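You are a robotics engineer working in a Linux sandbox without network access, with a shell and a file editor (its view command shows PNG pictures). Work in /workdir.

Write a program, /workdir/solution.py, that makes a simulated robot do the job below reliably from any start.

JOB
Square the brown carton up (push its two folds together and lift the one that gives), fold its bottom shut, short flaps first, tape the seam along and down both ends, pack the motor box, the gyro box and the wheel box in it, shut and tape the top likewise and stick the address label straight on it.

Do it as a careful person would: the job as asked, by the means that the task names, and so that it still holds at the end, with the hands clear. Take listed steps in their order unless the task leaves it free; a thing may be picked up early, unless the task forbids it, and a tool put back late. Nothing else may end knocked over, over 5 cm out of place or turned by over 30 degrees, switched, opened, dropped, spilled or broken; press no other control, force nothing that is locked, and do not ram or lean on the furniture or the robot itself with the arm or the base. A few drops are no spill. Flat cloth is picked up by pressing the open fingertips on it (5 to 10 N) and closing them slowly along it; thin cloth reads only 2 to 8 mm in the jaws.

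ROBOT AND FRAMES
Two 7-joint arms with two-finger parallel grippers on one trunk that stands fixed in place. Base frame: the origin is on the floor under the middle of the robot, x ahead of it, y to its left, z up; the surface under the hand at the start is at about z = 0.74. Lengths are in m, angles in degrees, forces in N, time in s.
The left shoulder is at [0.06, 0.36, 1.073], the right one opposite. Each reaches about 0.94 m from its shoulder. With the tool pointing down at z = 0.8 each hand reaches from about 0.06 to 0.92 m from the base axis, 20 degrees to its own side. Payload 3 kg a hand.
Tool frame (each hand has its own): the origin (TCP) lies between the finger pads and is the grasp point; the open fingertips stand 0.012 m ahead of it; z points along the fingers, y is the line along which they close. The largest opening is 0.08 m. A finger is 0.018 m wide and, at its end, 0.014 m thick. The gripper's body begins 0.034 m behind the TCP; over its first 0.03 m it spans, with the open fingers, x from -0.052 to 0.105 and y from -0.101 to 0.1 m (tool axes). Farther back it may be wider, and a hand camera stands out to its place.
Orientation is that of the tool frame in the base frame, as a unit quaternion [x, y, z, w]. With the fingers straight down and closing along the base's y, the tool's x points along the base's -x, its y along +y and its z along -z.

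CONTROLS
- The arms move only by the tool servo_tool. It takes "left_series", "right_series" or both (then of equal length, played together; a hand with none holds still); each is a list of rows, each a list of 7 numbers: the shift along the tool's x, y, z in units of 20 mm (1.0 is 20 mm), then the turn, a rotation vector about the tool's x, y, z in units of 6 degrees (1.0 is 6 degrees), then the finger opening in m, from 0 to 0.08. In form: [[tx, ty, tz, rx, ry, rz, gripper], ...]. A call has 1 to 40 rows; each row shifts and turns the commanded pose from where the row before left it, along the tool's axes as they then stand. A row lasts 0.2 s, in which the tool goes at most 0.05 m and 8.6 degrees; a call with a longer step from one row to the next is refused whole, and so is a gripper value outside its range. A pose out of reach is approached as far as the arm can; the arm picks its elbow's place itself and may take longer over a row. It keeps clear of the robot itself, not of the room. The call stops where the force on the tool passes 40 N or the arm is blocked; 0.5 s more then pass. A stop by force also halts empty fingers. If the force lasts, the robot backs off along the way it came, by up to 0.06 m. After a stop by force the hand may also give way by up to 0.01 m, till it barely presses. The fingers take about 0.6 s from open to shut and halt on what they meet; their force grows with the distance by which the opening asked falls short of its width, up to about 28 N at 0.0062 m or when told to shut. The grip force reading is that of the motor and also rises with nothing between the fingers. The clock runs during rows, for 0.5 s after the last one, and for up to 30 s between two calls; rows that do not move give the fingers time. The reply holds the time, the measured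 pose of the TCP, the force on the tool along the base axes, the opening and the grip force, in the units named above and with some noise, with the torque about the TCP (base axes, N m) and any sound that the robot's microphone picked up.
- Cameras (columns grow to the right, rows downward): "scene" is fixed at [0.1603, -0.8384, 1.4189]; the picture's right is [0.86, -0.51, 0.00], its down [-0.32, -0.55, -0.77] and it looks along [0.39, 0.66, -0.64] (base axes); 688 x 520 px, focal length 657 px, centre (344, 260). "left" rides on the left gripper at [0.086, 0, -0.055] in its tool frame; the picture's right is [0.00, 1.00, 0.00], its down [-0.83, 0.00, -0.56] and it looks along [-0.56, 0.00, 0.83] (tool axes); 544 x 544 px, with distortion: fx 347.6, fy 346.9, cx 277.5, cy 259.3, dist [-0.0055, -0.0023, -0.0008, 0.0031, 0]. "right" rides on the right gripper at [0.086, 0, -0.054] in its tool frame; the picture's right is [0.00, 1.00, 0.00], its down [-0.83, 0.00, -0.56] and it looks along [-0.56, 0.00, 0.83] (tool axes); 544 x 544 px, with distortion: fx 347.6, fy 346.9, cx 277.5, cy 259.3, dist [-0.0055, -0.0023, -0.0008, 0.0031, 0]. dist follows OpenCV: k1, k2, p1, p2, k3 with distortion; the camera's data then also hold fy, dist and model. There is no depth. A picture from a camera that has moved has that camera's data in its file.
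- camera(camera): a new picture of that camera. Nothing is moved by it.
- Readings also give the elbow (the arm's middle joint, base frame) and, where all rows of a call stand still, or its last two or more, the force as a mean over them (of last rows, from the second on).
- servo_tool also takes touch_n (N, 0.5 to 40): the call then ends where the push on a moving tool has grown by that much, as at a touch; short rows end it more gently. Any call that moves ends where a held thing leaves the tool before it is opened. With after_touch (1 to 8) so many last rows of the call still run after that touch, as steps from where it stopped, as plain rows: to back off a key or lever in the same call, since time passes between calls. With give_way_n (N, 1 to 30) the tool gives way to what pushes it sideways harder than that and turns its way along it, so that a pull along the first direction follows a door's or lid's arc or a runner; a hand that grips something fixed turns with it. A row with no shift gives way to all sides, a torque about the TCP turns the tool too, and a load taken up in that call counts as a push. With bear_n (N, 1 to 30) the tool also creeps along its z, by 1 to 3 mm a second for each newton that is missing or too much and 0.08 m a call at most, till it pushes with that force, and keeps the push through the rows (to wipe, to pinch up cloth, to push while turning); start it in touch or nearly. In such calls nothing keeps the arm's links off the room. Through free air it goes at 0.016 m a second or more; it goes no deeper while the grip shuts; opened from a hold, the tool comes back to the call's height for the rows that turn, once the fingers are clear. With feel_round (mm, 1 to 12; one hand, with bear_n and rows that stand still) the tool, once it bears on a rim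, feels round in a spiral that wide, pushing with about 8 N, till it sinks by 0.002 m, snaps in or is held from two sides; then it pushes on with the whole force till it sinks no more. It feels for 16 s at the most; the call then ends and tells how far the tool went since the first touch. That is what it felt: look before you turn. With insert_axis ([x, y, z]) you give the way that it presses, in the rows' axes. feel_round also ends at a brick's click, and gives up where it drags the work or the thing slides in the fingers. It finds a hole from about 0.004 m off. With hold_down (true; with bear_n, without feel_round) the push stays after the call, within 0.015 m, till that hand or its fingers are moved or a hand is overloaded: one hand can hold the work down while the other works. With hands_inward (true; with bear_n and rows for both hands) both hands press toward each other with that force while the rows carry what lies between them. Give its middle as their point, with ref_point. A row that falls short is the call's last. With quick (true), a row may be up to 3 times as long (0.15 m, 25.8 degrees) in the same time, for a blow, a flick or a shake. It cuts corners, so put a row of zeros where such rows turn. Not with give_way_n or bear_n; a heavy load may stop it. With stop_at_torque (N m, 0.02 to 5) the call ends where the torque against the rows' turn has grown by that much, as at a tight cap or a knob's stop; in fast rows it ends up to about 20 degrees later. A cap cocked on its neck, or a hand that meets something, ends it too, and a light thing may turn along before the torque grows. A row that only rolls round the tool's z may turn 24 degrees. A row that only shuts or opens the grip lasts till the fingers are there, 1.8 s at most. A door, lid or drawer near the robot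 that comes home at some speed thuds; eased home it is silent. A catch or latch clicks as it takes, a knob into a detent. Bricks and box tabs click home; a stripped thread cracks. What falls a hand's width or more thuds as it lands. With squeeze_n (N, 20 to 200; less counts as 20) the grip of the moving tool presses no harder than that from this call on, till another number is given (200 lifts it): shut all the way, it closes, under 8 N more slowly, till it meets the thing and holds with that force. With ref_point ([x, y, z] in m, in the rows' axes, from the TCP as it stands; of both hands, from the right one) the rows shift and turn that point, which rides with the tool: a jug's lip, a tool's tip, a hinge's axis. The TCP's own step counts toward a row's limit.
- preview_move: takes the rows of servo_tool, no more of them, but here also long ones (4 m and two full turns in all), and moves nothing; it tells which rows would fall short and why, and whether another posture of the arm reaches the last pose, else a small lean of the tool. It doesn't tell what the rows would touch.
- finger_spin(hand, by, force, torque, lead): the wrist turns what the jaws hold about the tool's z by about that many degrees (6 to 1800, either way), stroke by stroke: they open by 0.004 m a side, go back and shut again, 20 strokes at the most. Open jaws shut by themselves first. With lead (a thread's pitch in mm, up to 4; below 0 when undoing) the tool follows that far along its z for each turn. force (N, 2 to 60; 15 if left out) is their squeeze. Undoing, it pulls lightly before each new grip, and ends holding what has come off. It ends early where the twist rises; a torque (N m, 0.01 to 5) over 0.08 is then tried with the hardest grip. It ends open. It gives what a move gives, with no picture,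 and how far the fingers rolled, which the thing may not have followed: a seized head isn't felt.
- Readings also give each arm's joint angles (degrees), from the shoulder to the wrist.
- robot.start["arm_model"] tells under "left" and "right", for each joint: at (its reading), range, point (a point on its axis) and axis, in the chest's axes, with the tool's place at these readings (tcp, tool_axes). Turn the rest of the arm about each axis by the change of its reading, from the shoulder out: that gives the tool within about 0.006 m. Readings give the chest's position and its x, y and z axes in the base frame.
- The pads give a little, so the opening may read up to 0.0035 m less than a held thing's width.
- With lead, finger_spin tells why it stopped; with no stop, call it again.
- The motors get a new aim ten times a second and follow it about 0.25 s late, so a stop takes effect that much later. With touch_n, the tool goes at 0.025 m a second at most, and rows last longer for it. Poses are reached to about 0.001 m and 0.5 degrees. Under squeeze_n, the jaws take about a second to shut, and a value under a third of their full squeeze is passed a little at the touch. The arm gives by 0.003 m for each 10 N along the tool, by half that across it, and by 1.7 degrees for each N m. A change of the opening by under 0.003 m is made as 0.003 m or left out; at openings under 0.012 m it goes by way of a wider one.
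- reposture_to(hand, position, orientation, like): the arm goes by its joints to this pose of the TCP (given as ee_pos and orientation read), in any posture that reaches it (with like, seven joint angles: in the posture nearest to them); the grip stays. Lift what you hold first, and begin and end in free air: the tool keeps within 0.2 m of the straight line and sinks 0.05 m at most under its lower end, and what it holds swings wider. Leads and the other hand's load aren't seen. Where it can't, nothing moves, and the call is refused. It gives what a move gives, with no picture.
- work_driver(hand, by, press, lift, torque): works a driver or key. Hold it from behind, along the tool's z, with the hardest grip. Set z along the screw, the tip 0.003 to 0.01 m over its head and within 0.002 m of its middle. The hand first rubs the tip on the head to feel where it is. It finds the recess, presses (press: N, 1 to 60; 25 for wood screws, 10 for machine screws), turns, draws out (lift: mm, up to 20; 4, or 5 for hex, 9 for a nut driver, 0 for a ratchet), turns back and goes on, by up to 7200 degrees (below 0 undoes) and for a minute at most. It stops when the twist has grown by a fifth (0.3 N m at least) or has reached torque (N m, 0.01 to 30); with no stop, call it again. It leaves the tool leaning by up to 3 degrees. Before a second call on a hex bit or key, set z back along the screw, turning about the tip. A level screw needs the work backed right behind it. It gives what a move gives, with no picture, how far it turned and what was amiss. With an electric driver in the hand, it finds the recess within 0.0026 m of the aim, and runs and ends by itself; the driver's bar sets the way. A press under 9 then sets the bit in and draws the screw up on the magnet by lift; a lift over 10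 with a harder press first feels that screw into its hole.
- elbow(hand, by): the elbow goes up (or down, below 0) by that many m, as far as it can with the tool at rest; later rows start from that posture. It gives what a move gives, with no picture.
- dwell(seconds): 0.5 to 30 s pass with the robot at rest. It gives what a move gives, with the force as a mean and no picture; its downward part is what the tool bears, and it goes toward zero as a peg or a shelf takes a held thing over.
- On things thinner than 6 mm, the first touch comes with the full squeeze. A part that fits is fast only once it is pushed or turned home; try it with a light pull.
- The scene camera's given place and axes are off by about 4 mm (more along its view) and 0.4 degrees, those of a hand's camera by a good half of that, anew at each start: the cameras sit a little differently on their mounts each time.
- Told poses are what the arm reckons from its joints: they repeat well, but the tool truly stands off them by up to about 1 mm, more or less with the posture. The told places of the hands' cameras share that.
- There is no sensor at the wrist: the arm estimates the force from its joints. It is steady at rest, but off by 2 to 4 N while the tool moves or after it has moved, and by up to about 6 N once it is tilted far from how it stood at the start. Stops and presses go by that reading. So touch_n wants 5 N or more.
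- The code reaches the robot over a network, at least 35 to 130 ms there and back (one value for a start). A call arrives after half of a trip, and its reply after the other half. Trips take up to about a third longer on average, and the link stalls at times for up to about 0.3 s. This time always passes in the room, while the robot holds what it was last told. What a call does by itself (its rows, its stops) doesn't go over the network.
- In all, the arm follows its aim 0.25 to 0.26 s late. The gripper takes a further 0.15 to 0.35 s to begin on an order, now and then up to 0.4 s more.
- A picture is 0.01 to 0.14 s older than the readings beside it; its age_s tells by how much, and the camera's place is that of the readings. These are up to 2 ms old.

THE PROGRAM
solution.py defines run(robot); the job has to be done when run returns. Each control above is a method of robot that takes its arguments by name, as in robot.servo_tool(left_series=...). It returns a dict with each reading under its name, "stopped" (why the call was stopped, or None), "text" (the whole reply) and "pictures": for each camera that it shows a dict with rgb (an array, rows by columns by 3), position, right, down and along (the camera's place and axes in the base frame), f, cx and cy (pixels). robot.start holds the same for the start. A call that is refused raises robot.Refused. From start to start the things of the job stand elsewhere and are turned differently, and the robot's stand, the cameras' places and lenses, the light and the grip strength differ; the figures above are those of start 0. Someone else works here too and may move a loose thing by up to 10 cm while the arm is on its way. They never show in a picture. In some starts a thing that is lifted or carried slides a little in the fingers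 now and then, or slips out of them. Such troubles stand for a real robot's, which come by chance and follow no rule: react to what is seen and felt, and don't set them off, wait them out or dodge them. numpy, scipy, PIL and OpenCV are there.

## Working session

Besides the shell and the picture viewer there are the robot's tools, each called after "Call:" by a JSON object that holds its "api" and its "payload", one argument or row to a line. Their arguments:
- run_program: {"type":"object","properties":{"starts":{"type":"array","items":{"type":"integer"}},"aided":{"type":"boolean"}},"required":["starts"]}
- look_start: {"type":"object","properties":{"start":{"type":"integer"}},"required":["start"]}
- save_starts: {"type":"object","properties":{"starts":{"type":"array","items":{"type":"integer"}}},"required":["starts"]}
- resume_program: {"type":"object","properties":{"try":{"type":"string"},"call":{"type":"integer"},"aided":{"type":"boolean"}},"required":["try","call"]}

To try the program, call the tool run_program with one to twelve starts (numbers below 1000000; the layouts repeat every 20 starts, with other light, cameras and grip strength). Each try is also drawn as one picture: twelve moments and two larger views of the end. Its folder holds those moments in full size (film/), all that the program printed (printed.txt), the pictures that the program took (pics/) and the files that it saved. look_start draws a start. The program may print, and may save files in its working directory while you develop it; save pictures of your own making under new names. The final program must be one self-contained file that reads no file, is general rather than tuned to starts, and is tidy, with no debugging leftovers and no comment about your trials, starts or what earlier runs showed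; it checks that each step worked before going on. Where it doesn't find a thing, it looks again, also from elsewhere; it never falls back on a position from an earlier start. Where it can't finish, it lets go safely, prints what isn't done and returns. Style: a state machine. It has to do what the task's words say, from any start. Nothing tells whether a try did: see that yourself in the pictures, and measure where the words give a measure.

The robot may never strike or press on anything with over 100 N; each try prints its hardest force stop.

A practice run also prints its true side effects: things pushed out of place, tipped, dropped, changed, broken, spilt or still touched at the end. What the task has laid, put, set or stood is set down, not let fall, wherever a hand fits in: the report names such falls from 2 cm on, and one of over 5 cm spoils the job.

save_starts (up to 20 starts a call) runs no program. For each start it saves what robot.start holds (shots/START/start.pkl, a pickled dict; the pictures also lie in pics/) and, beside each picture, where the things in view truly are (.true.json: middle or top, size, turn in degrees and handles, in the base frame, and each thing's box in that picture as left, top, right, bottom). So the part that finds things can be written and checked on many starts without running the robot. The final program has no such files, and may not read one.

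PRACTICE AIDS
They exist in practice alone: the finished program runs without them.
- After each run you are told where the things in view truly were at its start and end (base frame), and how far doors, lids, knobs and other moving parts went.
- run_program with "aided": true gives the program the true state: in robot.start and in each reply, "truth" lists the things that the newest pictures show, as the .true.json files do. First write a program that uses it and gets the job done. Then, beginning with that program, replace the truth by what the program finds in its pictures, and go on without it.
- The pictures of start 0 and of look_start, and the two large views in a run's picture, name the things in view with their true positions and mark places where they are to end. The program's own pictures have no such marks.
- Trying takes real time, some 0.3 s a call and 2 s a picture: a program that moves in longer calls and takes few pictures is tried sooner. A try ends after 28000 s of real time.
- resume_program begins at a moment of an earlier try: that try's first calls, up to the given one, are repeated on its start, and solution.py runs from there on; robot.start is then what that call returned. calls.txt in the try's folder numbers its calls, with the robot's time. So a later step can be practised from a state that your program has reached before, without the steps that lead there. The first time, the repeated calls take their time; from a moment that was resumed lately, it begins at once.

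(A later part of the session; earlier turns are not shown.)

```bash
cd /workdir && sed -n 420,900p src/f_job.py
```

```text
        if self.end == "bottom":
            self.reach(carton, over, opening=0.06)
            self.work(carton, [beside], step=0.02)
            self.work(carton, sweep)
        else:
            self.reach(carton, {LEFT: on_both_short_flaps(0.09), RIGHT: over[RIGHT]}, opening=0.08)
            self.work(carton, [{LEFT: on_both_short_flaps(-0.004), RIGHT: beside[RIGHT]}], step=0.008)
            self.work(carton, [{RIGHT: beat[RIGHT]} for beat in sweep])
            way = on_both_short_flaps(0.08).shifted(0.07 * Y), over[LEFT], beside[LEFT]
            self.work(carton, [{LEFT: pose} for pose in way], step=0.015)
            self.work(carton, [{LEFT: beat[LEFT]} for beat in sweep])
        self.flaps.update(left=50, right=50)
        self.work(carton, [on_long_flaps(angle) for angle in span(55, 92, 5)])
        arms.dwell(4)
        self.work(carton, [on_long_flaps(angle) for angle in span(92, 30, 10)] + [on_long_flaps(25, 0.08)])
        return self.hold_shut

    # -- states: taping an end

    def hold_shut(self):
        """Holds the long flaps down with the left hand, and looks where that has left the carton."""
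        self.flaps.update(left=50, right=50)
        arms, carton = self.arms, self.see_carton()
        self.check(self.folded("left", "right"), "a long flap stayed up", self.fold_long_flaps)
        arms.park()
        self.reach(carton, {LEFT: across_seam(0.08), RIGHT: across_far_end(0.08)}, opening=0.06)
        self.work(carton, [{RIGHT: across_far_end(-0.004)}], step=0.007)
        self.work(carton, [{LEFT: across_seam(-0.012)}], step=0.007)
        view, = self.look({RIGHT: from_the_right(carton)})
        for part in hand_parts(arms.gap(LEFT)):
            view.hide(arms.pose(LEFT)(corners(*part)))
        seen, flaps = find_carton([view], carton, dict.fromkeys(FLAPS, 90))
        self.carton = seen if apart(carton, seen) > 0.009 or carton.angle_to(seen) > 4 else carton.blend(seen, 0.3)
        expect(min(flaps.values()) > 70, "the flaps are not held shut")
        self.done.add(f"fold the {self.end} shut")
        return self.take_gun

    def take_gun(self):
        arms, room = self.arms, self.room
        room.gun = self.see(RIGHT, GUN, room.gun)
        arms.travel({RIGHT: (room.gun @ GUN_GRIP).shifted(0.07 * Z)}, opening=GUN_OPENING)
        room.gun = find_again([self.picture(RIGHT)], GUN, room.gun)
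        room.gun_away, self.fallback = True, self.put_gun_back
        with arms.undone_on_trouble():
            arms.move({RIGHT: [room.gun @ GUN_GRIP]}, step=0.01)
            arms.grip(RIGHT, 0, squeeze_n=FULL_SQUEEZE)
            expect(0.017 < arms.gap(RIGHT) < 0.027, "the tape gun was missed")
            arms.move({RIGHT: gun_raised(room.gun, GUN_GRIP)}, step=0.02)
        return self.tape

    def tape(self):
        arms, carton = self.arms, self.carton
        self.fallback = self.put_gun_back
        start = (LENGTH + BOARD + 0.03, LID + 0.06, 10)
        arms.travel({RIGHT: (carton @ gun_at(0.08, LID + 0.07, 0) @ GUN_GRIP).shifted(-0.18 * carton.R[:, 1])}, height=1.1)
        arms.move({RIGHT: [carton @ gun_at(*start) @ GUN_GRIP]}, step=0.03)
        grip = find_gun_grip(self.picture(RIGHT))
        expect(grip.angle_to(GUN_GRIP) < 7, "the tape gun has tipped in the fingers")
        roller = Roller(arms, carton, grip, start)
        try:
            self.roll_tape_on(roller)
        finally:
            roller.leave()
        return self.put_gun_back

    def roll_tape_on(self, roller):
        """Up the far end, along the seam and down the near end, while the left hand holds the carton."""
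        carton, end, top = self.carton, LENGTH + BOARD, LID
        roller.go((end + 0.028, top - TAIL, FAR_LEAN))
        roller.roll_on_wall(end + ROLLER_RADIUS, top - TAIL, top - 0.026, FAR_LEAN)
        roller.go((end + ROLLER_RADIUS, top - 0.003, 10, roller.lever + 2))
        roller.slid += CREEP * roller.lever
        roller.go((end + ROLLER_RADIUS, top, 12, 3), (end + 0.007, top + 0.013, 15))
        roller.climb(end - 0.009)
        roller.go((end - 0.013, top + 0.0065, 15))
        roller.bear(0.0042)
        roller.go((end - 0.075, top + 0.0065, 15))
        self.work(carton, [{LEFT: across_seam(0.05)}], step=0.015)
        way = [across_seam(0.05).shifted(0.1 * Y), beside_seam(0.04).shifted(0.04 * Y), beside_seam(0.01)]
        self.work(carton, [{LEFT: pose} for pose in way], opening=0.08)
        self.work(carton, [{LEFT: beside_seam(-0.009)}], step=0.005)
        roller.go((-0.03, top + 0.007, -10), (-end + 0.025, top + 0.0055, -38), (-end + 0.012, top + 0.0055, -46))
        roller.bear(0.0046)
        roller.go((-end + 0.002, top + 0.0055, -50), (-end - 0.007, top + 0.009, -55), (-end - 0.017, top + 0.004, -55),
                  (-end - 0.015, top - 0.006, -55), (-end - 0.006, top - 0.01, -55, -1))
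        roller.roll_on_wall(-end - 0.008, top - 0.018, top - TAIL + 0.004, -55)
        roller.cut()

    def put_gun_back(self):
        arms, gun = self.arms, self.room.gun
        if arms.holds(RIGHT):
            arms.travel({RIGHT: gun_raised(gun, GUN_GRIP)[-1]}, height=1.1)
            grip = find_gun_grip(self.picture(RIGHT)) if self.visit < 3 else GUN_GRIP
            way = gun_raised(gun, grip.shifted(-0.008 * X))[::-1]
            arms.move({RIGHT: way[:-2]}, step=0.012)
            arms.move({RIGHT: way[-2:]}, step=0.004, touch_n=15)
            arms.grip(RIGHT, GUN_OPENING)
            arms.shift([RIGHT], 0.08 * Z)
        self.flaps, self.fallback = dict.fromkeys(FLAPS, 90), self.find_gun
        arms.park([LEFT])
        find_again(self.look({RIGHT: above(gun(ROLL))}), GUN, gun, 0.03)
        self.room.gun_away = False
        return self.check_tape

    def find_gun(self):
        """Looks for the gun that has slipped away, and brings it a step nearer to lying in its place."""
        room, shapes = self.room, {rest: fallen_gun_shape(rest) for rest in GUN_RESTS}
        rest, gun = self.search(GUN.name, shapes, (room.right - 0.15, 0))
        lies = gun @ GUN_RESTS[rest]
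        if max(math.dist(lies(point), room.gun(point)) for point in (ORIGIN, ROLL)) < 0.035 and lies.angle_to(room.gun) < 20:
            room.gun, room.gun_away = lies, False
            return self.check_tape
        self.check(self.visit < 10, "the tape gun cannot be brought back", self.check_tape)
        shift = room.gun_hemmed_in(rest, gun, self.carton)
        if shift:
            self.drag_gun(*shift)
        else:
            self.check(rest in LYING, "the tape gun is out of reach", self.check_tape)
            self.lift_gun(gun @ at_handle_end(rest))
            self.lay_gun_down()
        return self.find_gun

    def drag_gun(self, way, touch, opening):
        arms = self.arms
        self.reach(way[0].shifted(0.08 * Z), {RIGHT: touch}, opening=opening)
        self.work(way[0].shifted(0.025 * Z), [{RIGHT: touch}], step=0.01)
        self.work(way[0].shifted(-0.015 * Z), [{RIGHT: touch}], step=0.0015, touch_n=6)
        pressing = way[0].inverse() @ arms.aim[RIGHT].shifted(-0.002 * Z)
        self.carry(way[:1] + between(way), {RIGHT: pressing}, step=0.009, bear_n=10)
        arms.settle([RIGHT])

    def lift_gun(self, hand):
        """Lifts the gun by the end of its handle, so that it swings down between the fingers and hangs above the carton."""
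        arms = self.arms
        arms.travel({RIGHT: hand.shifted(0.1 * Z)}, opening=GUN_OPENING)
        arms.move({RIGHT: [hand]}, step=0.01)
        arms.grip(RIGHT, 0, squeeze_n=LIGHT_SQUEEZE)
        expect(arms.holds(RIGHT), "the tape gun was missed")
        rises = 0.2, self.carton.p[2] + 0.4 - hand.p[2]
        arms.move({RIGHT: [within_reach(RIGHT, hand.shifted(rise * Z)) for rise in rises]}, step=0.015)

    def lay_gun_down(self):
        """Swings the hanging gun's nose forward, sets it on the table and lowers the handle into its place."""
        arms, home, shifts = self.arms, self.room.gun, laying_down()
        ahead = -shifts[-1][0]
        swing = [within_reach(RIGHT, home @ over_handle_end(ahead, 0.31, lean)) for lean in (30, 55, 30, 0)]
        arms.travel({RIGHT: swing[-1]}, height=arms.aim[RIGHT].p[2])
        arms.move({RIGHT: swing}, turn=5)
        self.work(home, [{RIGHT: over_handle_end(ahead, 0.2, 0)}], touch_n=6)
        rise = arms.aim[RIGHT].p[2] - home.p[2]
        way = [over_handle_end(ahead + x, rise + z, 0) for x, _, z in shifts] + [over_handle_end(0, 0.003, 12)]
        self.work(home, [{RIGHT: pose} for pose in way], step=0.01)
        arms.grip(RIGHT, GUN_OPENING)

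    def check_tape(self):
        carton = self.see_carton()
        taped = any(is_taped([view for viewpoints in facing_ends(carton, attempt) for view in self.look(viewpoints)], carton)
                    for attempt in range(3))
        shut = min(self.flaps.values()) > 70
        self.check(taped and shut, "the tape does not hold the seam from end to end", self.hold_shut)
        self.done.add(f"tape the {self.end}")
        return self.turn_over if self.end == "bottom" else self.take_label

    # -- states: packing

    def turn_over(self):
        arms = self.arms
        carton = self.see_carton() if self.visit > 1 else self.carton
        upright, goal = carton @ twist(Y, 180), self.room.bench("top").way[0].shifted(ON_BOTTOM * Z)
        lifted, high = carton.shifted(0.1 * Z), place(0.53, -0.17, 0.985, 10)
        arms.park()
        arms.reposture(LEFT, upright.shifted(0.17 * Z) @ side_clamp(-25, 0.05)[LEFT], WRIST_ACROSS)
        self.reach(upright.shifted(0.07 * Z), side_clamp(-30, 0.04), opening=0.06, height=0)
        with arms.undone_on_trouble():
            self.work(upright, [side_clamp(-45, 0.02)], step=0.02)
            self.work(upright, [side_clamp(-45, -0.006)], step=0.004)
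            self.carry([pose @ twist(Y, 180) for pose in (lifted, high)], side_clamp(-45, -0.006), step=0.015)
            self.check_clamp()
            self.work(high @ twist(Y, 180), [side_clamp(lean, -0.006) for lean in span(-45, -1, 5)])
            self.carry([high @ twist(Y, angle) for angle in span(-180, 0, 6)], side_clamp(-1, -0.006))
            self.work(high, [side_clamp(lean, -0.006) for lean in span(0, 30, 5)])
            self.check_clamp()
            self.carry([goal.shifted(rise * Z) for rise in (0.13, 0.02)], side_clamp(30, -0.006), step=0.015)
            self.work(goal, [side_clamp(30, -0.006)], step=0.004)
        self.carton, self.flaps, self.end, self.fallback = goal, dict.fromkeys(FLAPS, 0), "top", self.splay
        self.work(goal, [side_clamp(30, 0.02)], step=0.006)
        self.work(goal.shifted(0.16 * Z), [side_clamp(30, 0.06)])
        arms.park()
        return self.splay

    def splay(self):
        """Bends the long top flaps outward, so that a hand fits between them."""
        arms, carton = self.arms, self.see_carton()
        arms.park()
        self.reach(carton, in_long_flaps(16, 0.05), opening=0.06)
        with arms.undone_on_trouble():
            self.work(carton, [in_long_flaps(16)], step=0.01)
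            self.work(carton, [in_long_flaps(angle) for angle in span(16, -85, 6)])
        arms.dwell(5)
        self.flaps.update(left=-47, right=-47)
        self.work(carton, [in_long_flaps(angle) for angle in span(-85, -15, 10)] + [in_long_flaps(-15, 0.07)])
        return self.pack

    def pack(self):
        arms, room, carton = self.arms, self.room, self.see_carton()
        self.check(max(self.flaps["left"], self.flaps["right"]) < -25, "a long flap did not stay open", self.splay)
        name = next(iter(room.boxes))
        size, shape, self.fallback = room.sizes[name], room.box_shape(name), self.find_box
        end = min(self.stacks, key=lambda end: max(self.stacks[end] + size[2], STACK))
        arms.park()
        room.boxes[name] = self.see(LEFT, shape, room.boxes[name])
        shift = self.visit <= 3 and room.box_hemmed_in(name, carton)
        if shift:
            self.shift_box(name, *shift)
        arms.travel({LEFT: room.grasp(name, carton)[0].shifted(0.06 * Z)}, opening=size[1] + GRASP_SLACK)
        room.boxes[name] = find_again([self.picture(LEFT)], shape, room.boxes[name])
        hand, clear = room.grasp(name, carton)
        body = (hand.inverse() @ room.boxes[name])(corners(-size / 2, size / 2))
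        with arms.undone_on_trouble():
            arms.move({LEFT: [hand.shifted(0.03 * Z), hand]}, step=0.012)
            arms.grip(LEFT, 0, squeeze_n=BOX_SQUEEZE)
            expect(abs(arms.gap(LEFT) - size[1] + 0.002) < 0.005, f"the {name} was missed")
            if clear < SCANT / 2:
                carton, _ = find_carton(self.look({RIGHT: from_the_right(carton)}), carton, self.flaps)
                arms.park([RIGHT])
            arms.travel({LEFT: carton @ in_carton(end, 0.17)}, height=0.96)
            slipped = find_slip(self.picture(LEFT), name, body, [X, Z])(body)
            slid, sunk = (slipped - body)[:, 0].mean(), slipped[:, 2].max() - body[:, 2].max()
            expect(abs(slid) < 0.016 and sunk < 0.02, f"the {name} has slid in the fingers")
            spot, top = carton @ place(end * np.clip(slid, -0.008, 0.008), 0, 0), FLOOR + self.stacks[end] + size[2]
            self.work(spot, [{LEFT: in_carton(end, max(0.06, top + 0.04))}], step=0.02)
            self.work(spot, [{LEFT: in_carton(end, max(top + max(sunk - 0.005, 0), 0.002))}], step=0.005, touch_n=15)
            expect(arms.aim[LEFT].p[2] - carton.p[2] < SHORT_HINGE + sunk, f"the {name} does not go in")
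        arms.grip(LEFT, size[1] + 0.006)
        self.work(spot, [{LEFT: in_carton(end, 0.16)}], step=0.02)
        lies = (carton @ in_carton(end, top + 0.004))(body)
        expect(self.picture(LEFT).shows(name, lies), f"the {name} is not in the carton")
        return self.packed(name, end, size[2])

    def packed(self, name, end, height):
        del self.room.boxes[name]
        self.stacks[end] += height
        self.done.add(f"pack the {name}")
        return self.pack if self.room.boxes else self.fold_short_flaps

    def find_box(self):
        """Looks for the box that is due; if it has slipped away, it may lie in the carton or on another of its faces."""
        room, carton = self.room, self.see_carton()
        name = next(iter(room.boxes))
        self.arms.park([LEFT])
        with suppress(Unseen):
            return self.packed(name, find_in_carton(self.look({RIGHT: above(carton.p)}), name, carton), STACK)
        sizes = [vec(*np.delete(BOXES[name], up), BOXES[name][up]) for up in range(3)]
        shapes = {up: box_shape(name, size) for up, size in enumerate(sizes)}
        up, room.boxes[name] = self.search(name, shapes, (room.gun.p[1] + 0.1, room.left))
        room.sizes[name] = sizes[up]
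        return self.pack

    # -- states: the label

    def take_label(self):
        arms, room = self.arms, self.room
        arms.park()
        room.feeder = self.see(LEFT, FEEDER, room.feeder)
        label = find_label([self.picture(LEFT)], room.feeder)
        farthest = (-0.09, 0.2), (-0.08, 0.05), (-0.07, 0.01), (-0.025, 0.01), (-0.02, 0.1)
        arms.begin(LEFT, [label @ on_label(x, z, 36) for x, z in farthest], POINTING_AHEAD[min(self.visit - 1, 2):])
        self.work(label, [{LEFT: on_label(-0.075, 0.05, 38)}], opening=0.06)
        close = find_label([self.picture(LEFT)], room.feeder)
        expect(apart(label, close) < 0.012, "the label has moved")
        label = label.blend(close, 0.5)
        with arms.undone_on_trouble():
            self.work(label, [{LEFT: on_label(-0.065, 0.018, 38)}], step=0.015)
            self.work(label, [{LEFT: on_label(-0.031, 0.018, 38)}], step=0.006)
        arms.grip(LEFT, 0)
        self.work(label, [{LEFT: on_label(-0.028, 0.045, 38)}, {LEFT: on_label(-0.02, 0.09, 38)}], step=0.006)
        expect(not self.picture(LEFT).shows("white", label(LABEL / 2 + 0.015 * X)), "the label stayed on the feeder")
        return self.stick_label

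    def stick_label(self):
        """Lays the label's free end on the lid."""
        spot = self.carton @ LABEL_ON_CARTON
        self.reach(spot, {LEFT: on_label(-0.011, 0.09, 42)}, height=1.0)
        way = ((-0.011, 0.063, 42), (-0.021, 0.05, 45), (-0.028, 0.035, 49), (-0.0314, 0.021, 52))
        self.work(spot, [{LEFT: on_label(*stop)} for stop in way], step=0.004)
        return self.release_label

    def release_label(self):
        """Holds the label's free end down with the right hand while the left lets go."""
        arms, spot = self.arms, self.carton @ LABEL_ON_CARTON
        arms.travel({RIGHT: spot @ label_press(0.06, 0.05, 35)}, opening=0.02, height=1.0)
        self.work(spot, [{RIGHT: label_press(0.03, 0.012, 35)}], step=0.01)
        self.work(spot, [{RIGHT: label_press(0.03, -0.004, 35)}], step=0.004)
        arms.grip(LEFT, 0.008)
        self.fallback = self.press_label
        self.work(spot, [{LEFT: on_label(-0.045, 0.024, 52)}, {LEFT: on_label(-0.07, 0.03, 52)}], step=0.004)
        way = on_label(-0.085, 0.05, 52).shifted(0.05 * Y), on_label(-0.085, 0.1, 52).shifted(0.17 * Y)
        self.work(spot, [{LEFT: pose} for pose in way], step=0.02)
        self.work(spot, [{RIGHT: label_press(0.03, 0.03, 35)}], step=0.01)
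        return self.press_label

    def press_label(self):
        spot = self.carton @ LABEL_ON_CARTON
        self.arms.park([LEFT])
        self.reach(spot, {RIGHT: label_press(0.033, 0.03)}, opening=0.02, height=0)
        for x in (0.033, 0.011, -0.011, -0.033):
            self.work(spot, [{RIGHT: label_press(x, z)} for z in (0.012, -0.0035, -0.0035, 0.012)], step=0.004)
        self.arms.park()
        return self.check_label

    def check_label(self):
        spot = self.see_carton() @ LABEL_ON_CARTON
        self.arms.park([LEFT])
        self.fallback = self.take_label
        label = self.seek(lambda attempt: {RIGHT: above(spot.p, attempt)},
                          lambda views: fit_shape(views, STUCK_LABEL, [spot.p], spot.yaw + span(-90, 90, 6)))
        self.check(abs(wrap(label.yaw - spot.yaw, 180)) < 8, "the label is crooked", None)
        self.done.add("stick the label on")
        return None


def run(robot):
    Job(robot).run()
```

```bash
cd /workdir && ls runs/137_start212 && for s in 212 214 216 219 220 222; do echo == $s; grep -n -i -B2 -A1 "stop\|limit" runs/137_start$s/calls.txt | cut -c1-260 | head -12; done; head -5 runs/137_start212/calls.txt | cut -c1-300
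```

```text
calls.txt
film
film.png
pics
printed.txt
solution.py
== 212
== 214
== 216
== 219
== 220
== 222
1 1.9 s servo_tool
2 3.0 s dwell
3 3.0 s camera
4 4.1 s dwell
5 4.2 s camera
```

```bash
cd /workdir && cat src/b_arms.py
```

```text
# ---------------------------------------------------------------- the arms

HANDS = LEFT, RIGHT = "left", "right"
SIDE = {LEFT: 1, RIGHT: -1}
SHOULDER = {hand: vec(0.06, 0.36 * SIDE[hand], 1.073) for hand in HANDS}
DOWN = axes(-Z, -X)
WRIST_MIDDLE = -45
CLEAR_HEIGHT = 1.04
PARK = {LEFT: Pose(vec(0.44, 0.24, 1.08), DOWN), RIGHT: Pose(vec(0.44, -0.52, 1.08), DOWN)}
PARK_JOINTS = {LEFT: [18, -25, 0, 145, 0, 60, 18], RIGHT: [-23, -23, 0, 143, 0, 60, -23]}
ELBOW_OUT = [-45, 55, 75, 96, -40, 80, -78]  # of the right arm, so that the left hand can work beside its forearm
WRIST_ACROSS = [45, 0, 0, 140, 115, 30, -135]  # of the left arm, so that its hand can point to the right
POINTING_AHEAD = ([30, 25, 0, 125, 0, -10, -75], [-10, 30, 35, 120, -120, 30, 30],  # postures of the left arm
                  [-35, 50, 62, 115, -135, 30, 10], [-65, 70, 75, 135, -145, 40, -10])


def hand_parts(opening):
    """Boxes that outline a hand: fingers, palm, motor, camera and wrist."""
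    return [((-0.009, opening / 2, -0.034), (0.009, opening / 2 + 0.015, 0.012)),
            ((-0.009, -opening / 2 - 0.015, -0.034), (0.009, -opening / 2, 0.012)),
            ((-0.019, -0.102, -0.15), (0.019, 0.102, -0.036)),
            ((-0.052, -0.016, -0.078), (-0.026, 0.016, -0.034)),
            ((0.067, -0.013, -0.075), (0.105, 0.013, -0.036)),
            ((-0.042, -0.042, -0.26), (0.042, 0.042, -0.1))]


def lean_and_spin(R):
    """Splits an orientation into a lean from the vertical and a spin from DOWN."""
    axis = np.cross(-Z, R[:, 2])
    size = np.linalg.norm(axis)
    lean = axis / size * math.atan2(size, -R[2, 2]) if size > 1e-9 else ORIGIN
    return lean, heading(-cv2.Rodrigues(-lean)[0] @ R[:, 0])


def wrist_angle(hand, pose, near=WRIST_MIDDLE):
    """About what the last joint reads at that pose, and the spin that goes with it."""
    bearing = heading(pose.p - SHOULDER[hand])
    angle = near + wrap(SIDE[hand] * (lean_and_spin(pose.R)[1] - bearing) - near)
    return angle, bearing + SIDE[hand] * angle


def within_reach(hand, pose):
    """That pose, drawn in or out if the arm would be stretched or folded up."""
    arm = pose(-0.23 * Z) - SHOULDER[hand]
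    out, limits = math.hypot(*arm[:2]), np.sqrt(np.maximum(vec(0.3, 0.76) ** 2 - arm[2] ** 2, 0))
    return pose.shifted((np.clip(out, *limits) - out) * unit(arm * (X + Y)))


class Arms:
    """Moves the hands through poses given in the base frame."""

    def __init__(self, robot):
        self.robot = robot
        self.reading = robot.start
        self.aim = {hand: self.pose(hand) for hand in HANDS}
        self.opening = {hand: float(np.clip(self.gap(hand), 0, 0.08)) for hand in HANDS}
        self.heard = ""
        self.trail = []

    def pose(self, hand):
        turn = Rotation.from_quat(self.reading[hand + "_orientation"])
        return Pose(vec(*self.reading[hand + "_ee_pos"]), turn.as_matrix())

    def gap(self, hand):
        return self.reading[hand + "_finger_gap"]

    def holds(self, hand):
        """Whether the shut fingers are kept apart by something thick."""
        return self.opening[hand] == 0 and self.gap(hand) > 0.012

    def squeeze(self):
        """By how much a thing between the hands keeps them farther apart than they were told to be."""
        return np.linalg.norm(self.pose(LEFT).p - self.pose(RIGHT).p) - np.linalg.norm(self.aim[LEFT].p - self.aim[RIGHT].p)

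    def order(self, control, **arguments):
        try:
            self.reading = getattr(self.robot, control)(**arguments)
        except self.robot.Refused as refusal:
            raise Trouble(f"the robot refused: {refusal}") from None
        self.heard += " ".join(str(value) for key, value in self.reading.items() if "heard" in key)

    def dwell(self, seconds):
        self.order("dwell", seconds=seconds)

    def settle(self, hands=HANDS):
        """Takes the measured poses for the commanded ones."""
        for hand in hands:
            self.aim[hand] = self.pose(hand)

    def rows(self, hand, poses):
        rows, last = [], self.aim[hand]
        for pose in poses:
            step = last.inverse() @ pose
            turn = Rotation.from_matrix(step.R).as_rotvec(degrees=True)
            rows.append([*map(float, step.p / 0.02), *map(float, turn / 6), self.opening[hand]])
            last = pose
        return rows

    def play(self, paths, **options):
        """One row for each pose. Tells whether a touch that was asked for ended it."""
        count = len(next(iter(paths.values())))
        for first in range(0, count, 40):
            part = {hand: path[first:first + 40] for hand, path in paths.items()}
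            holding = [hand for hand in part if self.holds(hand)]
            self.order("servo_tool", **{hand + "_series": self.rows(hand, path) for hand, path in part.items()}, **options)
            stopped = self.reading["stopped"] or ""
            row = re.search(r"row (\d+)", stopped)
            gone = int(row[1]) - 1 if row else 40
            self.trail.append(({hand: [self.aim[hand], *path[:gone]] for hand, path in part.items()}, dict(self.opening)))
            self.aim.update({hand: path[-1] for hand, path in part.items()})
            touched = "touch_n" in options and "force on the tool" in stopped
            short = [hand for hand in part if hand + " hand out of reach" in self.reading["text"]]
            if stopped or short:
                self.settle(HANDS if stopped and "changed by" not in stopped else part)
            if "left the tool" in stopped:
                self.dwell(1.5)
            expect(all(map(self.holds, holding)), "a thing has slipped out of the fingers", Lost)
            if touched:
                return True
            expect(not stopped, "a move was " + stopped.split(";")[0].split(" (the")[0])
            if short:
                raise OutOfReach(short[0])
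        return False

    def move(self, ways, opening=None, step=0.04, turn=8, **options):
        """Straight lines from pose to pose; with two hands, their poses are reached together."""
        if opening is not None:
            self.opening.update({hand: float(opening) for hand in ways})
        paths = {hand: [] for hand in ways}
        now = {hand: self.aim[hand] for hand in ways}
        for goals in zip(*ways.values()):
            goals = dict(zip(ways, goals))
            size = max(max(np.linalg.norm(goal.p - now[hand].p) / step, goal.angle_to(now[hand]) / turn)
                       for hand, goal in goals.items())
            for hand, goal in goals.items():
                paths[hand] += [now[hand].blend(goal, share) for share in span(0, 1, 1 / max(size, 1))]
            now = goals
        return self.play(paths, **options)

    def persist(self, ways, tries=3, **options):
        """Like move, but after a jolt has stopped the hands they go on from where they are."""
        try:
            self.move(ways, **options)
        except Trouble as trouble:
            if isinstance(trouble, Lost) or tries == 1:
                raise
            behind = np.sum([[np.linalg.norm(pose.p - self.aim[hand].p) for pose in way] for hand, way in ways.items()], 0)
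            self.persist({hand: way[behind.argmin():] for hand, way in ways.items()}, tries - 1, step=0.004)

    def shift(self, hands, by, **options):
        return self.move({hand: [self.aim[hand].shifted(by)] for hand in hands}, **options)

    def grip(self, hand, opening, **options):
        self.opening[hand] = float(opening)
        self.order("servo_tool", **{hand + "_series": self.rows(hand, [self.aim[hand]])}, **options)
        self.trail.append(({hand: [self.aim[hand]]}, dict(self.opening)))

    def set_down(self, hands):
        """Lowers what those hands hold till it touches, and lets it go."""
        for hand in filter(self.holds, hands):
            self.shift([hand], (TABLE + 0.014 - self.aim[hand].p[2]) * Z, touch_n=6)
            self.grip(hand, min(self.gap(hand) + 0.02, 0.08))

    @contextmanager
    def undone_on_trouble(self):
        """If something goes wrong within, the hands go back the way they came, and so put back what they hold."""
        self.trail = []
        try:
            yield
        except Lost:
            raise
        except Trouble:
            for ways, openings in self.trail[::-1]:
                for hand in ways:
                    if self.opening[hand] != openings[hand]:
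                        self.grip(hand, openings[hand])
                with suppress(OutOfReach):
                    self.move({hand: way[::-1] for hand, way in ways.items()}, step=0.02, turn=8.5)
            raise

    def flight(self, hand, goal, height):
        """Up, over and down, turning the way that the wrist allows."""
        start = self.aim[hand]
        spins = (wrist_angle(hand, start, self.reading[hand + "_joint angles"][6])[1],
                 wrist_angle(hand, goal)[1])
        leans = lean_and_spin(start.R)[0], lean_and_spin(goal.R)[0]
        ends = [pose.shifted(Z * max(0, height - pose.p[2])) for pose in (start, goal)]
        size = max(np.linalg.norm(ends[1].p - ends[0].p) / 0.045,
                   math.hypot(spins[1] - spins[0], math.degrees(np.linalg.norm(leans[1] - leans[0]))) / 7.5)
        over = [Pose(ends[0].p + share * (ends[1].p - ends[0].p),
                     cv2.Rodrigues(leans[0] + share * (leans[1] - leans[0]))[0]
                     @ turned(Z, spins[0] + share * (spins[1] - spins[0])) @ DOWN)
                for share in span(0, 1, 1 / max(size, 1))]
        return [ends[0]], over, [goal]

    def fly(self, goals, opening, height):
        ways = {hand: [] for hand in goals}
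        for legs in zip(*(self.flight(hand, goal, height) for hand, goal in goals.items())):
            count = max(map(len, legs))
            for hand, leg in zip(goals, legs):
                ways[hand] += leg + leg[-1:] * (count - len(leg))
        pace = 0.55 if any(map(self.holds, goals)) else 1
        self.move(ways, opening=opening, step=0.048 * pace, turn=8.4 * pace)

    def travel(self, goals, opening=None, height=CLEAR_HEIGHT):
        """Takes hands through free air, above that height; an arm that falls short draws back and starts anew."""
        try:
            self.fly(goals, opening, height)
        except OutOfReach as short:
            hand, = short.args
            if "other arm" in self.reading["text"]:
                self.shift([hand], 0.1 * SIDE[hand] * Y)
            else:
                self.reposture(hand, PARK[hand], PARK_JOINTS[hand])
            self.fly(goals, opening, height)

    def reposture(self, hand, pose, joints):
        """Takes a hand to that pose, with the arm's joints about at those angles."""
        self.order("reposture_to", hand=hand, position=pose.p.tolist(), like=joints,
                   orientation=Rotation.from_matrix(pose.R).as_quat().tolist())
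        if self.reading["stopped"]:
            self.settle()
            raise Trouble(f"the {hand} arm was stopped while it changed its posture")
        self.aim[hand] = pose

    def begin(self, hand, way, postures):
        """Takes a hand to the start of that way, in the first of those postures from which the arm can follow it."""
        for joints in postures:
            self.reposture(hand, way[0], joints)
            if "every row is in reach" in self.robot.preview_move(**{hand + "_series": self.rows(hand, way[1:])})["text"]:
                return
        raise OutOfReach(hand)

    def park(self, hands=HANDS):
        """Takes the hands out of the way, and elbows that have wandered back to their usual places."""
        self.travel({hand: PARK[hand] for hand in hands})
        for hand in hands:
            if np.abs(vec(*self.reading[hand + "_joint angles"]) - PARK_JOINTS[hand]).max() > 15:
                self.reposture(hand, PARK[hand], PARK_JOINTS[hand])
```

```bash
cd /workdir && cat dev/build.sh && dev/build.sh && cat dev/brief.py | head -30
```

```text
#!/bin/bash
cd /workdir; echo "$@" > dev/stop
cat src/a_base.py src/b_arms.py src/c_moves.py src/d_eyes.py src/e_room.py src/f_job.py dev/harness.py dev/ctruth.py dev/truth.py dev/extra.py > solution.py; python3 -m py_compile solution.py
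OMP_NUM_THREADS=1 python3 -c "import runpy,os; os.chdir('/tmp'); runpy.run_path('/workdir/solution.py')" || echo BUILD BROKEN
import sys,glob,re
for d in sorted(glob.glob('/workdir/runs/%s*'%sys.argv[1])):
    print('####',d.split('/')[-1]); state=''
    try: L=open(d+'/log.txt').read().split('\n')
    except OSError: continue
    for l in L:
        if l.startswith('=='): state=l[3:]; continue
        m=re.search(r'err +(\S+) +(\S+) +(\S+)',l)
        if m:
            if max(abs(float(m[1])),abs(float(m[2])))<6 and abs(float(m[3]))<3: continue
        elif re.match(r' +\d+ (tape gun|carton|tube|label|\w+ box).* at ',l) or 'taped True' in l or re.match(r' +[lr] \[',l) or not l: continue
        if re.search(r"SOUND.*\['(rip, )*snap(, rip)*'\]",l): continue
        m=re.search(r'roller skew (\S+) slid (\S+) gap (\S+)',l)
        if m and abs(float(m[2])-3)<6 and float(m[3])<24: continue
        m=re.search(r'in hand \w+ box \[ *(\S+) +\S+ +(\S+) *\] (\S+)',l)
        if m and abs(float(m[1]))<4.5 and float(m[3])<5: continue
        m=re.search(r'in hand red .*\] (\S+)',l)
        if m and float(m[1])<2.6: continue
        if state: print(' ['+state+']'); state=''
        print(l[:int(sys.argv[2]) if len(sys.argv)>2 else 170])
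```

Call:
{"api": "run_program", "payload": {
  "starts": [212,219,224,225,226,227,228,229,230,231,232,233],
  "aided": true
}}

```text
start 212: the program ran to its end; ended at 993 s after 475 calls; force stops 0; side effects: none; picture: runs/138_start212/film.png
truly, at the start (base frame, m): motor box middle [0.374, 0.034, 0.758], turned 130.0 degrees; brown carton inside top [0.362, -0.146, 0.811], turned -94.0 degrees; gyro box middle [0.375, 0.146, 0.753], turned 137.0 degrees; wheel box middle [0.479, 0.035, 0.755], turned -137.0 degrees; address label middle [0.621, 0.048, 0.815], turned -94.0 degrees; label feeder middle [0.659, 0.045, 0.777], turned -94.0 degrees; brown carton back top flap middle [0.47, -0.289, 0.75], turned to 0.0 degrees (shut 90.0, open 0.0); brown carton right top flap middle [0.464, -0.317, 0.744], turned to -0.0 degrees (shut 90.0, open 0.0); brown carton back wall middle [0.391, -0.284, 0.75], turned to 178.0 degrees (shut 90.0, open 0.0); brown carton front top flap middle [0.48, -0.155, 0.742], turned to 0.0 degrees (shut 90.0, open 0.0); brown carton right wall middle [0.389, -0.311, 0.744], turned to 2.0 degrees (shut 90.0, open 0.0); red tape gun middle [0.551, -0.476, 0.769], turned -9.0 degrees; brown carton left top flap middle [0.478, -0.127, 0.748], turned to 0.0 degrees (shut 90.0, open 0.0); brown carton left wall middle [0.403, -0.122, 0.748], turned to 2.0 degrees (shut 90.0, open 0.0); brown carton back bottom flap middle [0.312, -0.278, 0.75], turned to 0.0 degrees (shut 90.0, open 0.0); brown carton right bottom flap middle [0.314, -0.306, 0.744], turned to -0.0 degrees (shut 90.0, open 0.0)
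truly, at the end (base frame, m): brown carton middle [0.478, -0.081, 0.786], turned 20.0 degrees; address label middle [0.493, -0.115, 0.833], turned -70.0 degrees; new propeller middle [0.499, -0.61, 0.765], turned 0.0 degrees; red tape gun middle [0.54, -0.472, 0.769], turned -9.0 degrees; thick washer middle [0.404, -0.702, 0.751], turned 90.0 degrees; knurled nut middle [0.404, -0.754, 0.753], turned 90.0 degrees; label feeder middle [0.659, 0.045, 0.777], turned -94.0 degrees; spinner cone middle [0.404, -0.814, 0.771], turned 90.0 degrees; brown carton back top flap middle [0.517, -0.177, 0.831], turned to 89.9 degrees (shut 90.0, open 0.0); brown carton front top flap middle [0.49, -0.113, 0.831], turned to 90.2 degrees (shut 90.0, open 0.0); brown carton left top flap middle [0.445, -0.166, 0.827], turned to 89.8 degrees (shut 90.0, open 0.0); brown carton back wall middle [0.529, -0.21, 0.786], turned to 91.5 degrees (shut 90.0, open 0.0)
truly, parts that move: brown carton back top flap turns from 90 (shut) to 0 (open) degrees: 0 at the start, -85.8 to 90.4 on the way, 89.9 at the end; brown carton right top flap turns from 90 (shut) to 0 (open) degrees: -0 at the start, -0 to 102.3 on the way, 89.8 at the end; brown carton back wall turns from 90 (shut) to 0 (open) degrees: 178 at the start, 46.1 to 178 on the way, 91.5 at the end; brown carton front top flap turns from 90 (shut) to 0 (open) degrees: 0 at the start, -84.1 to 90.4 on the way, 90.2 at the end; brown carton right wall turns from 90 (shut) to 0 (open) degrees: 2 at the start, 2 to 133.9 on the way, 88.5 at the end; brown carton left top flap turns from 90 (shut) to 0 (open) degrees: 0 at the start, 0 to 99.6 on the way, 89.8 at the end; brown carton left wall turns from 90 (shut) to 0 (open) degrees: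 2 at the start, 2 to 133.9 on the way, 88.5 at the end; brown carton back bottom flap turns from 90 (shut) to 0 (open) degrees: 0 at the start, -1.5 to 90.5 on the way, 90 at the end

start 219: the program ran to its end; ended at 1019 s after 487 calls; force stops 0; side effects: none; picture: runs/138_start219/film.png
truly, at the start (base frame, m): motor box middle [0.37, 0.043, 0.758], turned 42.0 degrees; brown carton inside top [0.478, -0.194, 0.811], turned -22.0 degrees; gyro box middle [0.385, 0.213, 0.753], turned 41.0 degrees; wheel box middle [0.511, 0.178, 0.755], turned -134.0 degrees; address label middle [0.553, 0.053, 0.815], turned -109.0 degrees; label feeder middle [0.589, 0.04, 0.777], turned -109.0 degrees; brown carton back bottom flap middle [0.588, -0.283, 0.75], turned to 0.0 degrees (shut 90.0, open 0.0); red tape gun middle [0.548, -0.417, 0.769], turned 18.0 degrees; brown carton front bottom flap middle [0.463, -0.232, 0.742], turned to 0.0 degrees (shut 90.0, open 0.0); brown carton left bottom flap middle [0.439, -0.218, 0.748], turned to 0.0 degrees (shut 90.0, open 0.0); brown carton back wall middle [0.618, -0.21, 0.75], turned to 178.0 degrees (shut 90.0, open 0.0); brown carton left wall middle [0.467, -0.148, 0.748], turned to 2.0 degrees (shut 90.0, open 0.0); brown carton left top flap middle [0.496, -0.078, 0.748], turned to 0.0 degrees (shut 90.0, open 0.0); brown carton back top flap middle [0.648, -0.136, 0.75], turned to 0.0 degrees (shut 90.0, open 0.0); brown carton front top flap middle [0.523, -0.085, 0.742], turned to 0.0 degrees (shut 90.0, open 0.0); new propeller middle [0.499, -0.56, 0.765], turned 0.0 degrees
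truly, at the end (base frame, m): brown carton middle [0.434, -0.066, 0.786], turned 28.0 degrees; address label middle [0.451, -0.099, 0.833], turned -61.0 degrees; new propeller middle [0.499, -0.56, 0.765], turned 0.0 degrees; thick washer middle [0.404, -0.652, 0.751], turned 90.0 degrees; red tape gun middle [0.549, -0.417, 0.769], turned 19.0 degrees; knurled nut middle [0.404, -0.704, 0.753], turned 90.0 degrees; label feeder middle [0.589, 0.04, 0.777], turned -109.0 degrees; spinner cone middle [0.404, -0.764, 0.771], turned 90.0 degrees; brown carton front top flap middle [0.45, -0.096, 0.831], turned to 90.2 degrees (shut 90.0, open 0.0); brown carton right top flap middle [0.523, -0.098, 0.827], turned to 89.9 degrees (shut 90.0, open 0.0); brown carton back top flap middle [0.485, -0.157, 0.831], turned to 89.9 degrees (shut 90.0, open 0.0); brown carton back wall middle [0.502, -0.187, 0.786], turned to 91.2 degrees (shut 90.0, open 0.0); brown carton right wall middle [0.553, -0.081, 0.786], turned to 88.8 degrees (shut 90.0, open 0.0)
truly, parts that move: brown carton back bottom flap turns from 90 (shut) to 0 (open) degrees: 0 at the start, -1.6 to 90.6 on the way, 90 at the end; brown carton front bottom flap turns from 90 (shut) to 0 (open) degrees: 0 at the start, 0 to 90.7 on the way, 90 at the end; brown carton left bottom flap turns from 90 (shut) to 0 (open) degrees: 0 at the start, 0 to 154.7 on the way, 89.7 at the end; brown carton back wall turns from 90 (shut) to 0 (open) degrees: 178 at the start, 45.5 to 178 on the way, 91.2 at the end; brown carton left wall turns from 90 (shut) to 0 (open) degrees: 2 at the start, 2 to 134.5 on the way, 88.8 at the end; brown carton left top flap turns from 90 (shut) to 0 (open) degrees: 0 at the start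, 0 to 103.8 on the way, 89.9 at the end; brown carton back top flap turns from 90 (shut) to 0 (open) degrees: 0 at the start, -85.4 to 90.4 on the way, 89.9 at the end; brown carton front top flap turns from 90 (shut) to 0 (open) degrees: 0 at the start, -85.5 to 90.4 on the way, 90.2 at the end

start 224: the program ran to its end; ended at 464 s after 255 calls; force stops 0; side effects: none; picture: runs/138_start224/film.png
truly, at the start (base frame, m): brown carton middle [0.567, -0.225, 0.742], turned 3.0 degrees; motor box middle [0.533, 0.113, 0.758], turned 100.0 degrees; brown carton inside top [0.569, -0.263, 0.811], turned 3.0 degrees; gyro box middle [0.774, 0.15, 0.753], turned 80.0 degrees; wheel box middle [0.549, -0.043, 0.755], turned -82.0 degrees; address label middle [0.743, 0.023, 0.815], turned -113.0 degrees; brown carton left bottom flap middle [0.543, -0.301, 0.748], turned to 0.0 degrees (shut 90.0, open 0.0); brown carton left wall middle [0.539, -0.226, 0.748], turned to 2.0 degrees (shut 90.0, open 0.0); brown carton front bottom flap middle [0.571, -0.304, 0.742], turned to 0.0 degrees (shut 90.0, open 0.0); brown carton left top flap middle [0.535, -0.151, 0.748], turned to 0.0 degrees (shut 90.0, open 0.0); brown carton front top flap middle [0.563, -0.146, 0.742], turned to 0.0 degrees (shut 90.0, open 0.0); brown carton back bottom flap middle [0.706, -0.297, 0.75], turned to 0.0 degrees (shut 90.0, open 0.0); red tape gun middle [0.668, -0.449, 0.769], turned 16.0 degrees; brown carton back wall middle [0.702, -0.218, 0.75], turned to 178.0 degrees (shut 90.0, open 0.0); brown carton right bottom flap middle [0.733, -0.291, 0.744], turned to -0.0 degrees (shut 90.0, open 0.0); brown carton back top flap middle [0.697, -0.139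, 0.75], turned to 0.0 degrees (shut 90.0, open 0.0)
truly, at the end (base frame, m): brown carton middle [0.543, -0.103, 0.853], turned -168.0 degrees; motor box middle [0.533, 0.113, 0.758], turned 100.0 degrees; gyro box middle [0.774, 0.15, 0.753], turned 80.0 degrees; wheel box middle [0.628, 0.054, 0.755], turned -67.0 degrees; address label middle [0.743, 0.023, 0.815], turned -113.0 degrees; new propeller middle [0.599, -0.61, 0.765], turned 0.0 degrees; brown carton back bottom flap middle [0.56, -0.213, 0.918], turned to 53.2 degrees (shut 90.0, open 0.0); thick washer middle [0.504, -0.702, 0.751], turned 90.0 degrees; brown carton back wall middle [0.566, -0.24, 0.853], turned to 92.8 degrees (shut 90.0, open 0.0); brown carton right bottom flap middle [0.494, -0.186, 0.893], turned to 91.2 degrees (shut 90.0, open 0.0); brown carton right wall middle [0.46, -0.191, 0.853], turned to 87.2 degrees (shut 90.0, open 0.0); knurled nut middle [0.504, -0.754, 0.753], turned 90.0 degrees; spinner cone middle [0.504, -0.814, 0.771], turned 90.0 degrees; brown carton back top flap middle [0.565, -0.239, 0.774], turned to 1.5 degrees (shut 90.0, open 0.0); brown carton right top flap middle [0.46, -0.191, 0.778], turned to 0.0 degrees (shut 90.0, open 0.0)
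truly, parts that move: brown carton left bottom flap turns from 90 (shut) to 0 (open) degrees: 0 at the start, 0 to 155.6 on the way, 92.8 at the end; brown carton left wall turns from 90 (shut) to 0 (open) degrees: 2 at the start, 2 to 134.4 on the way, 87.2 at the end; brown carton front bottom flap turns from 90 (shut) to 0 (open) degrees: 0 at the start, -0.1 to 90.4 on the way, 53.2 at the end; brown carton left top flap turns from 90 (shut) to 0 (open) degrees: 0 at the start, 0 to 1.8 on the way, 1.8 at the end; brown carton front top flap turns from 90 (shut) to 0 (open) degrees: 0 at the start, -0.9 to 0.9 on the way, -0.1 at the end; brown carton back bottom flap turns from 90 (shut) to 0 (open) degrees: 0 at the start, -1.6 to 90.4 on the way, 53.2 at the end; brown carton back wall turns from 90 (shut) to 0 (open) degrees: 178 at the start, 45.6 to 178 on the way, 92.8 at the end; brown carton right bottom flap turns from 90 (shut) to 0 (open) degrees: -0 at the start, -0 to 153 on the way, 91.2 at the end

start 225: the program ran to its end; ended at 1046 s after 488 calls; force stops 0; side effects: none; picture: runs/138_start225/film.png
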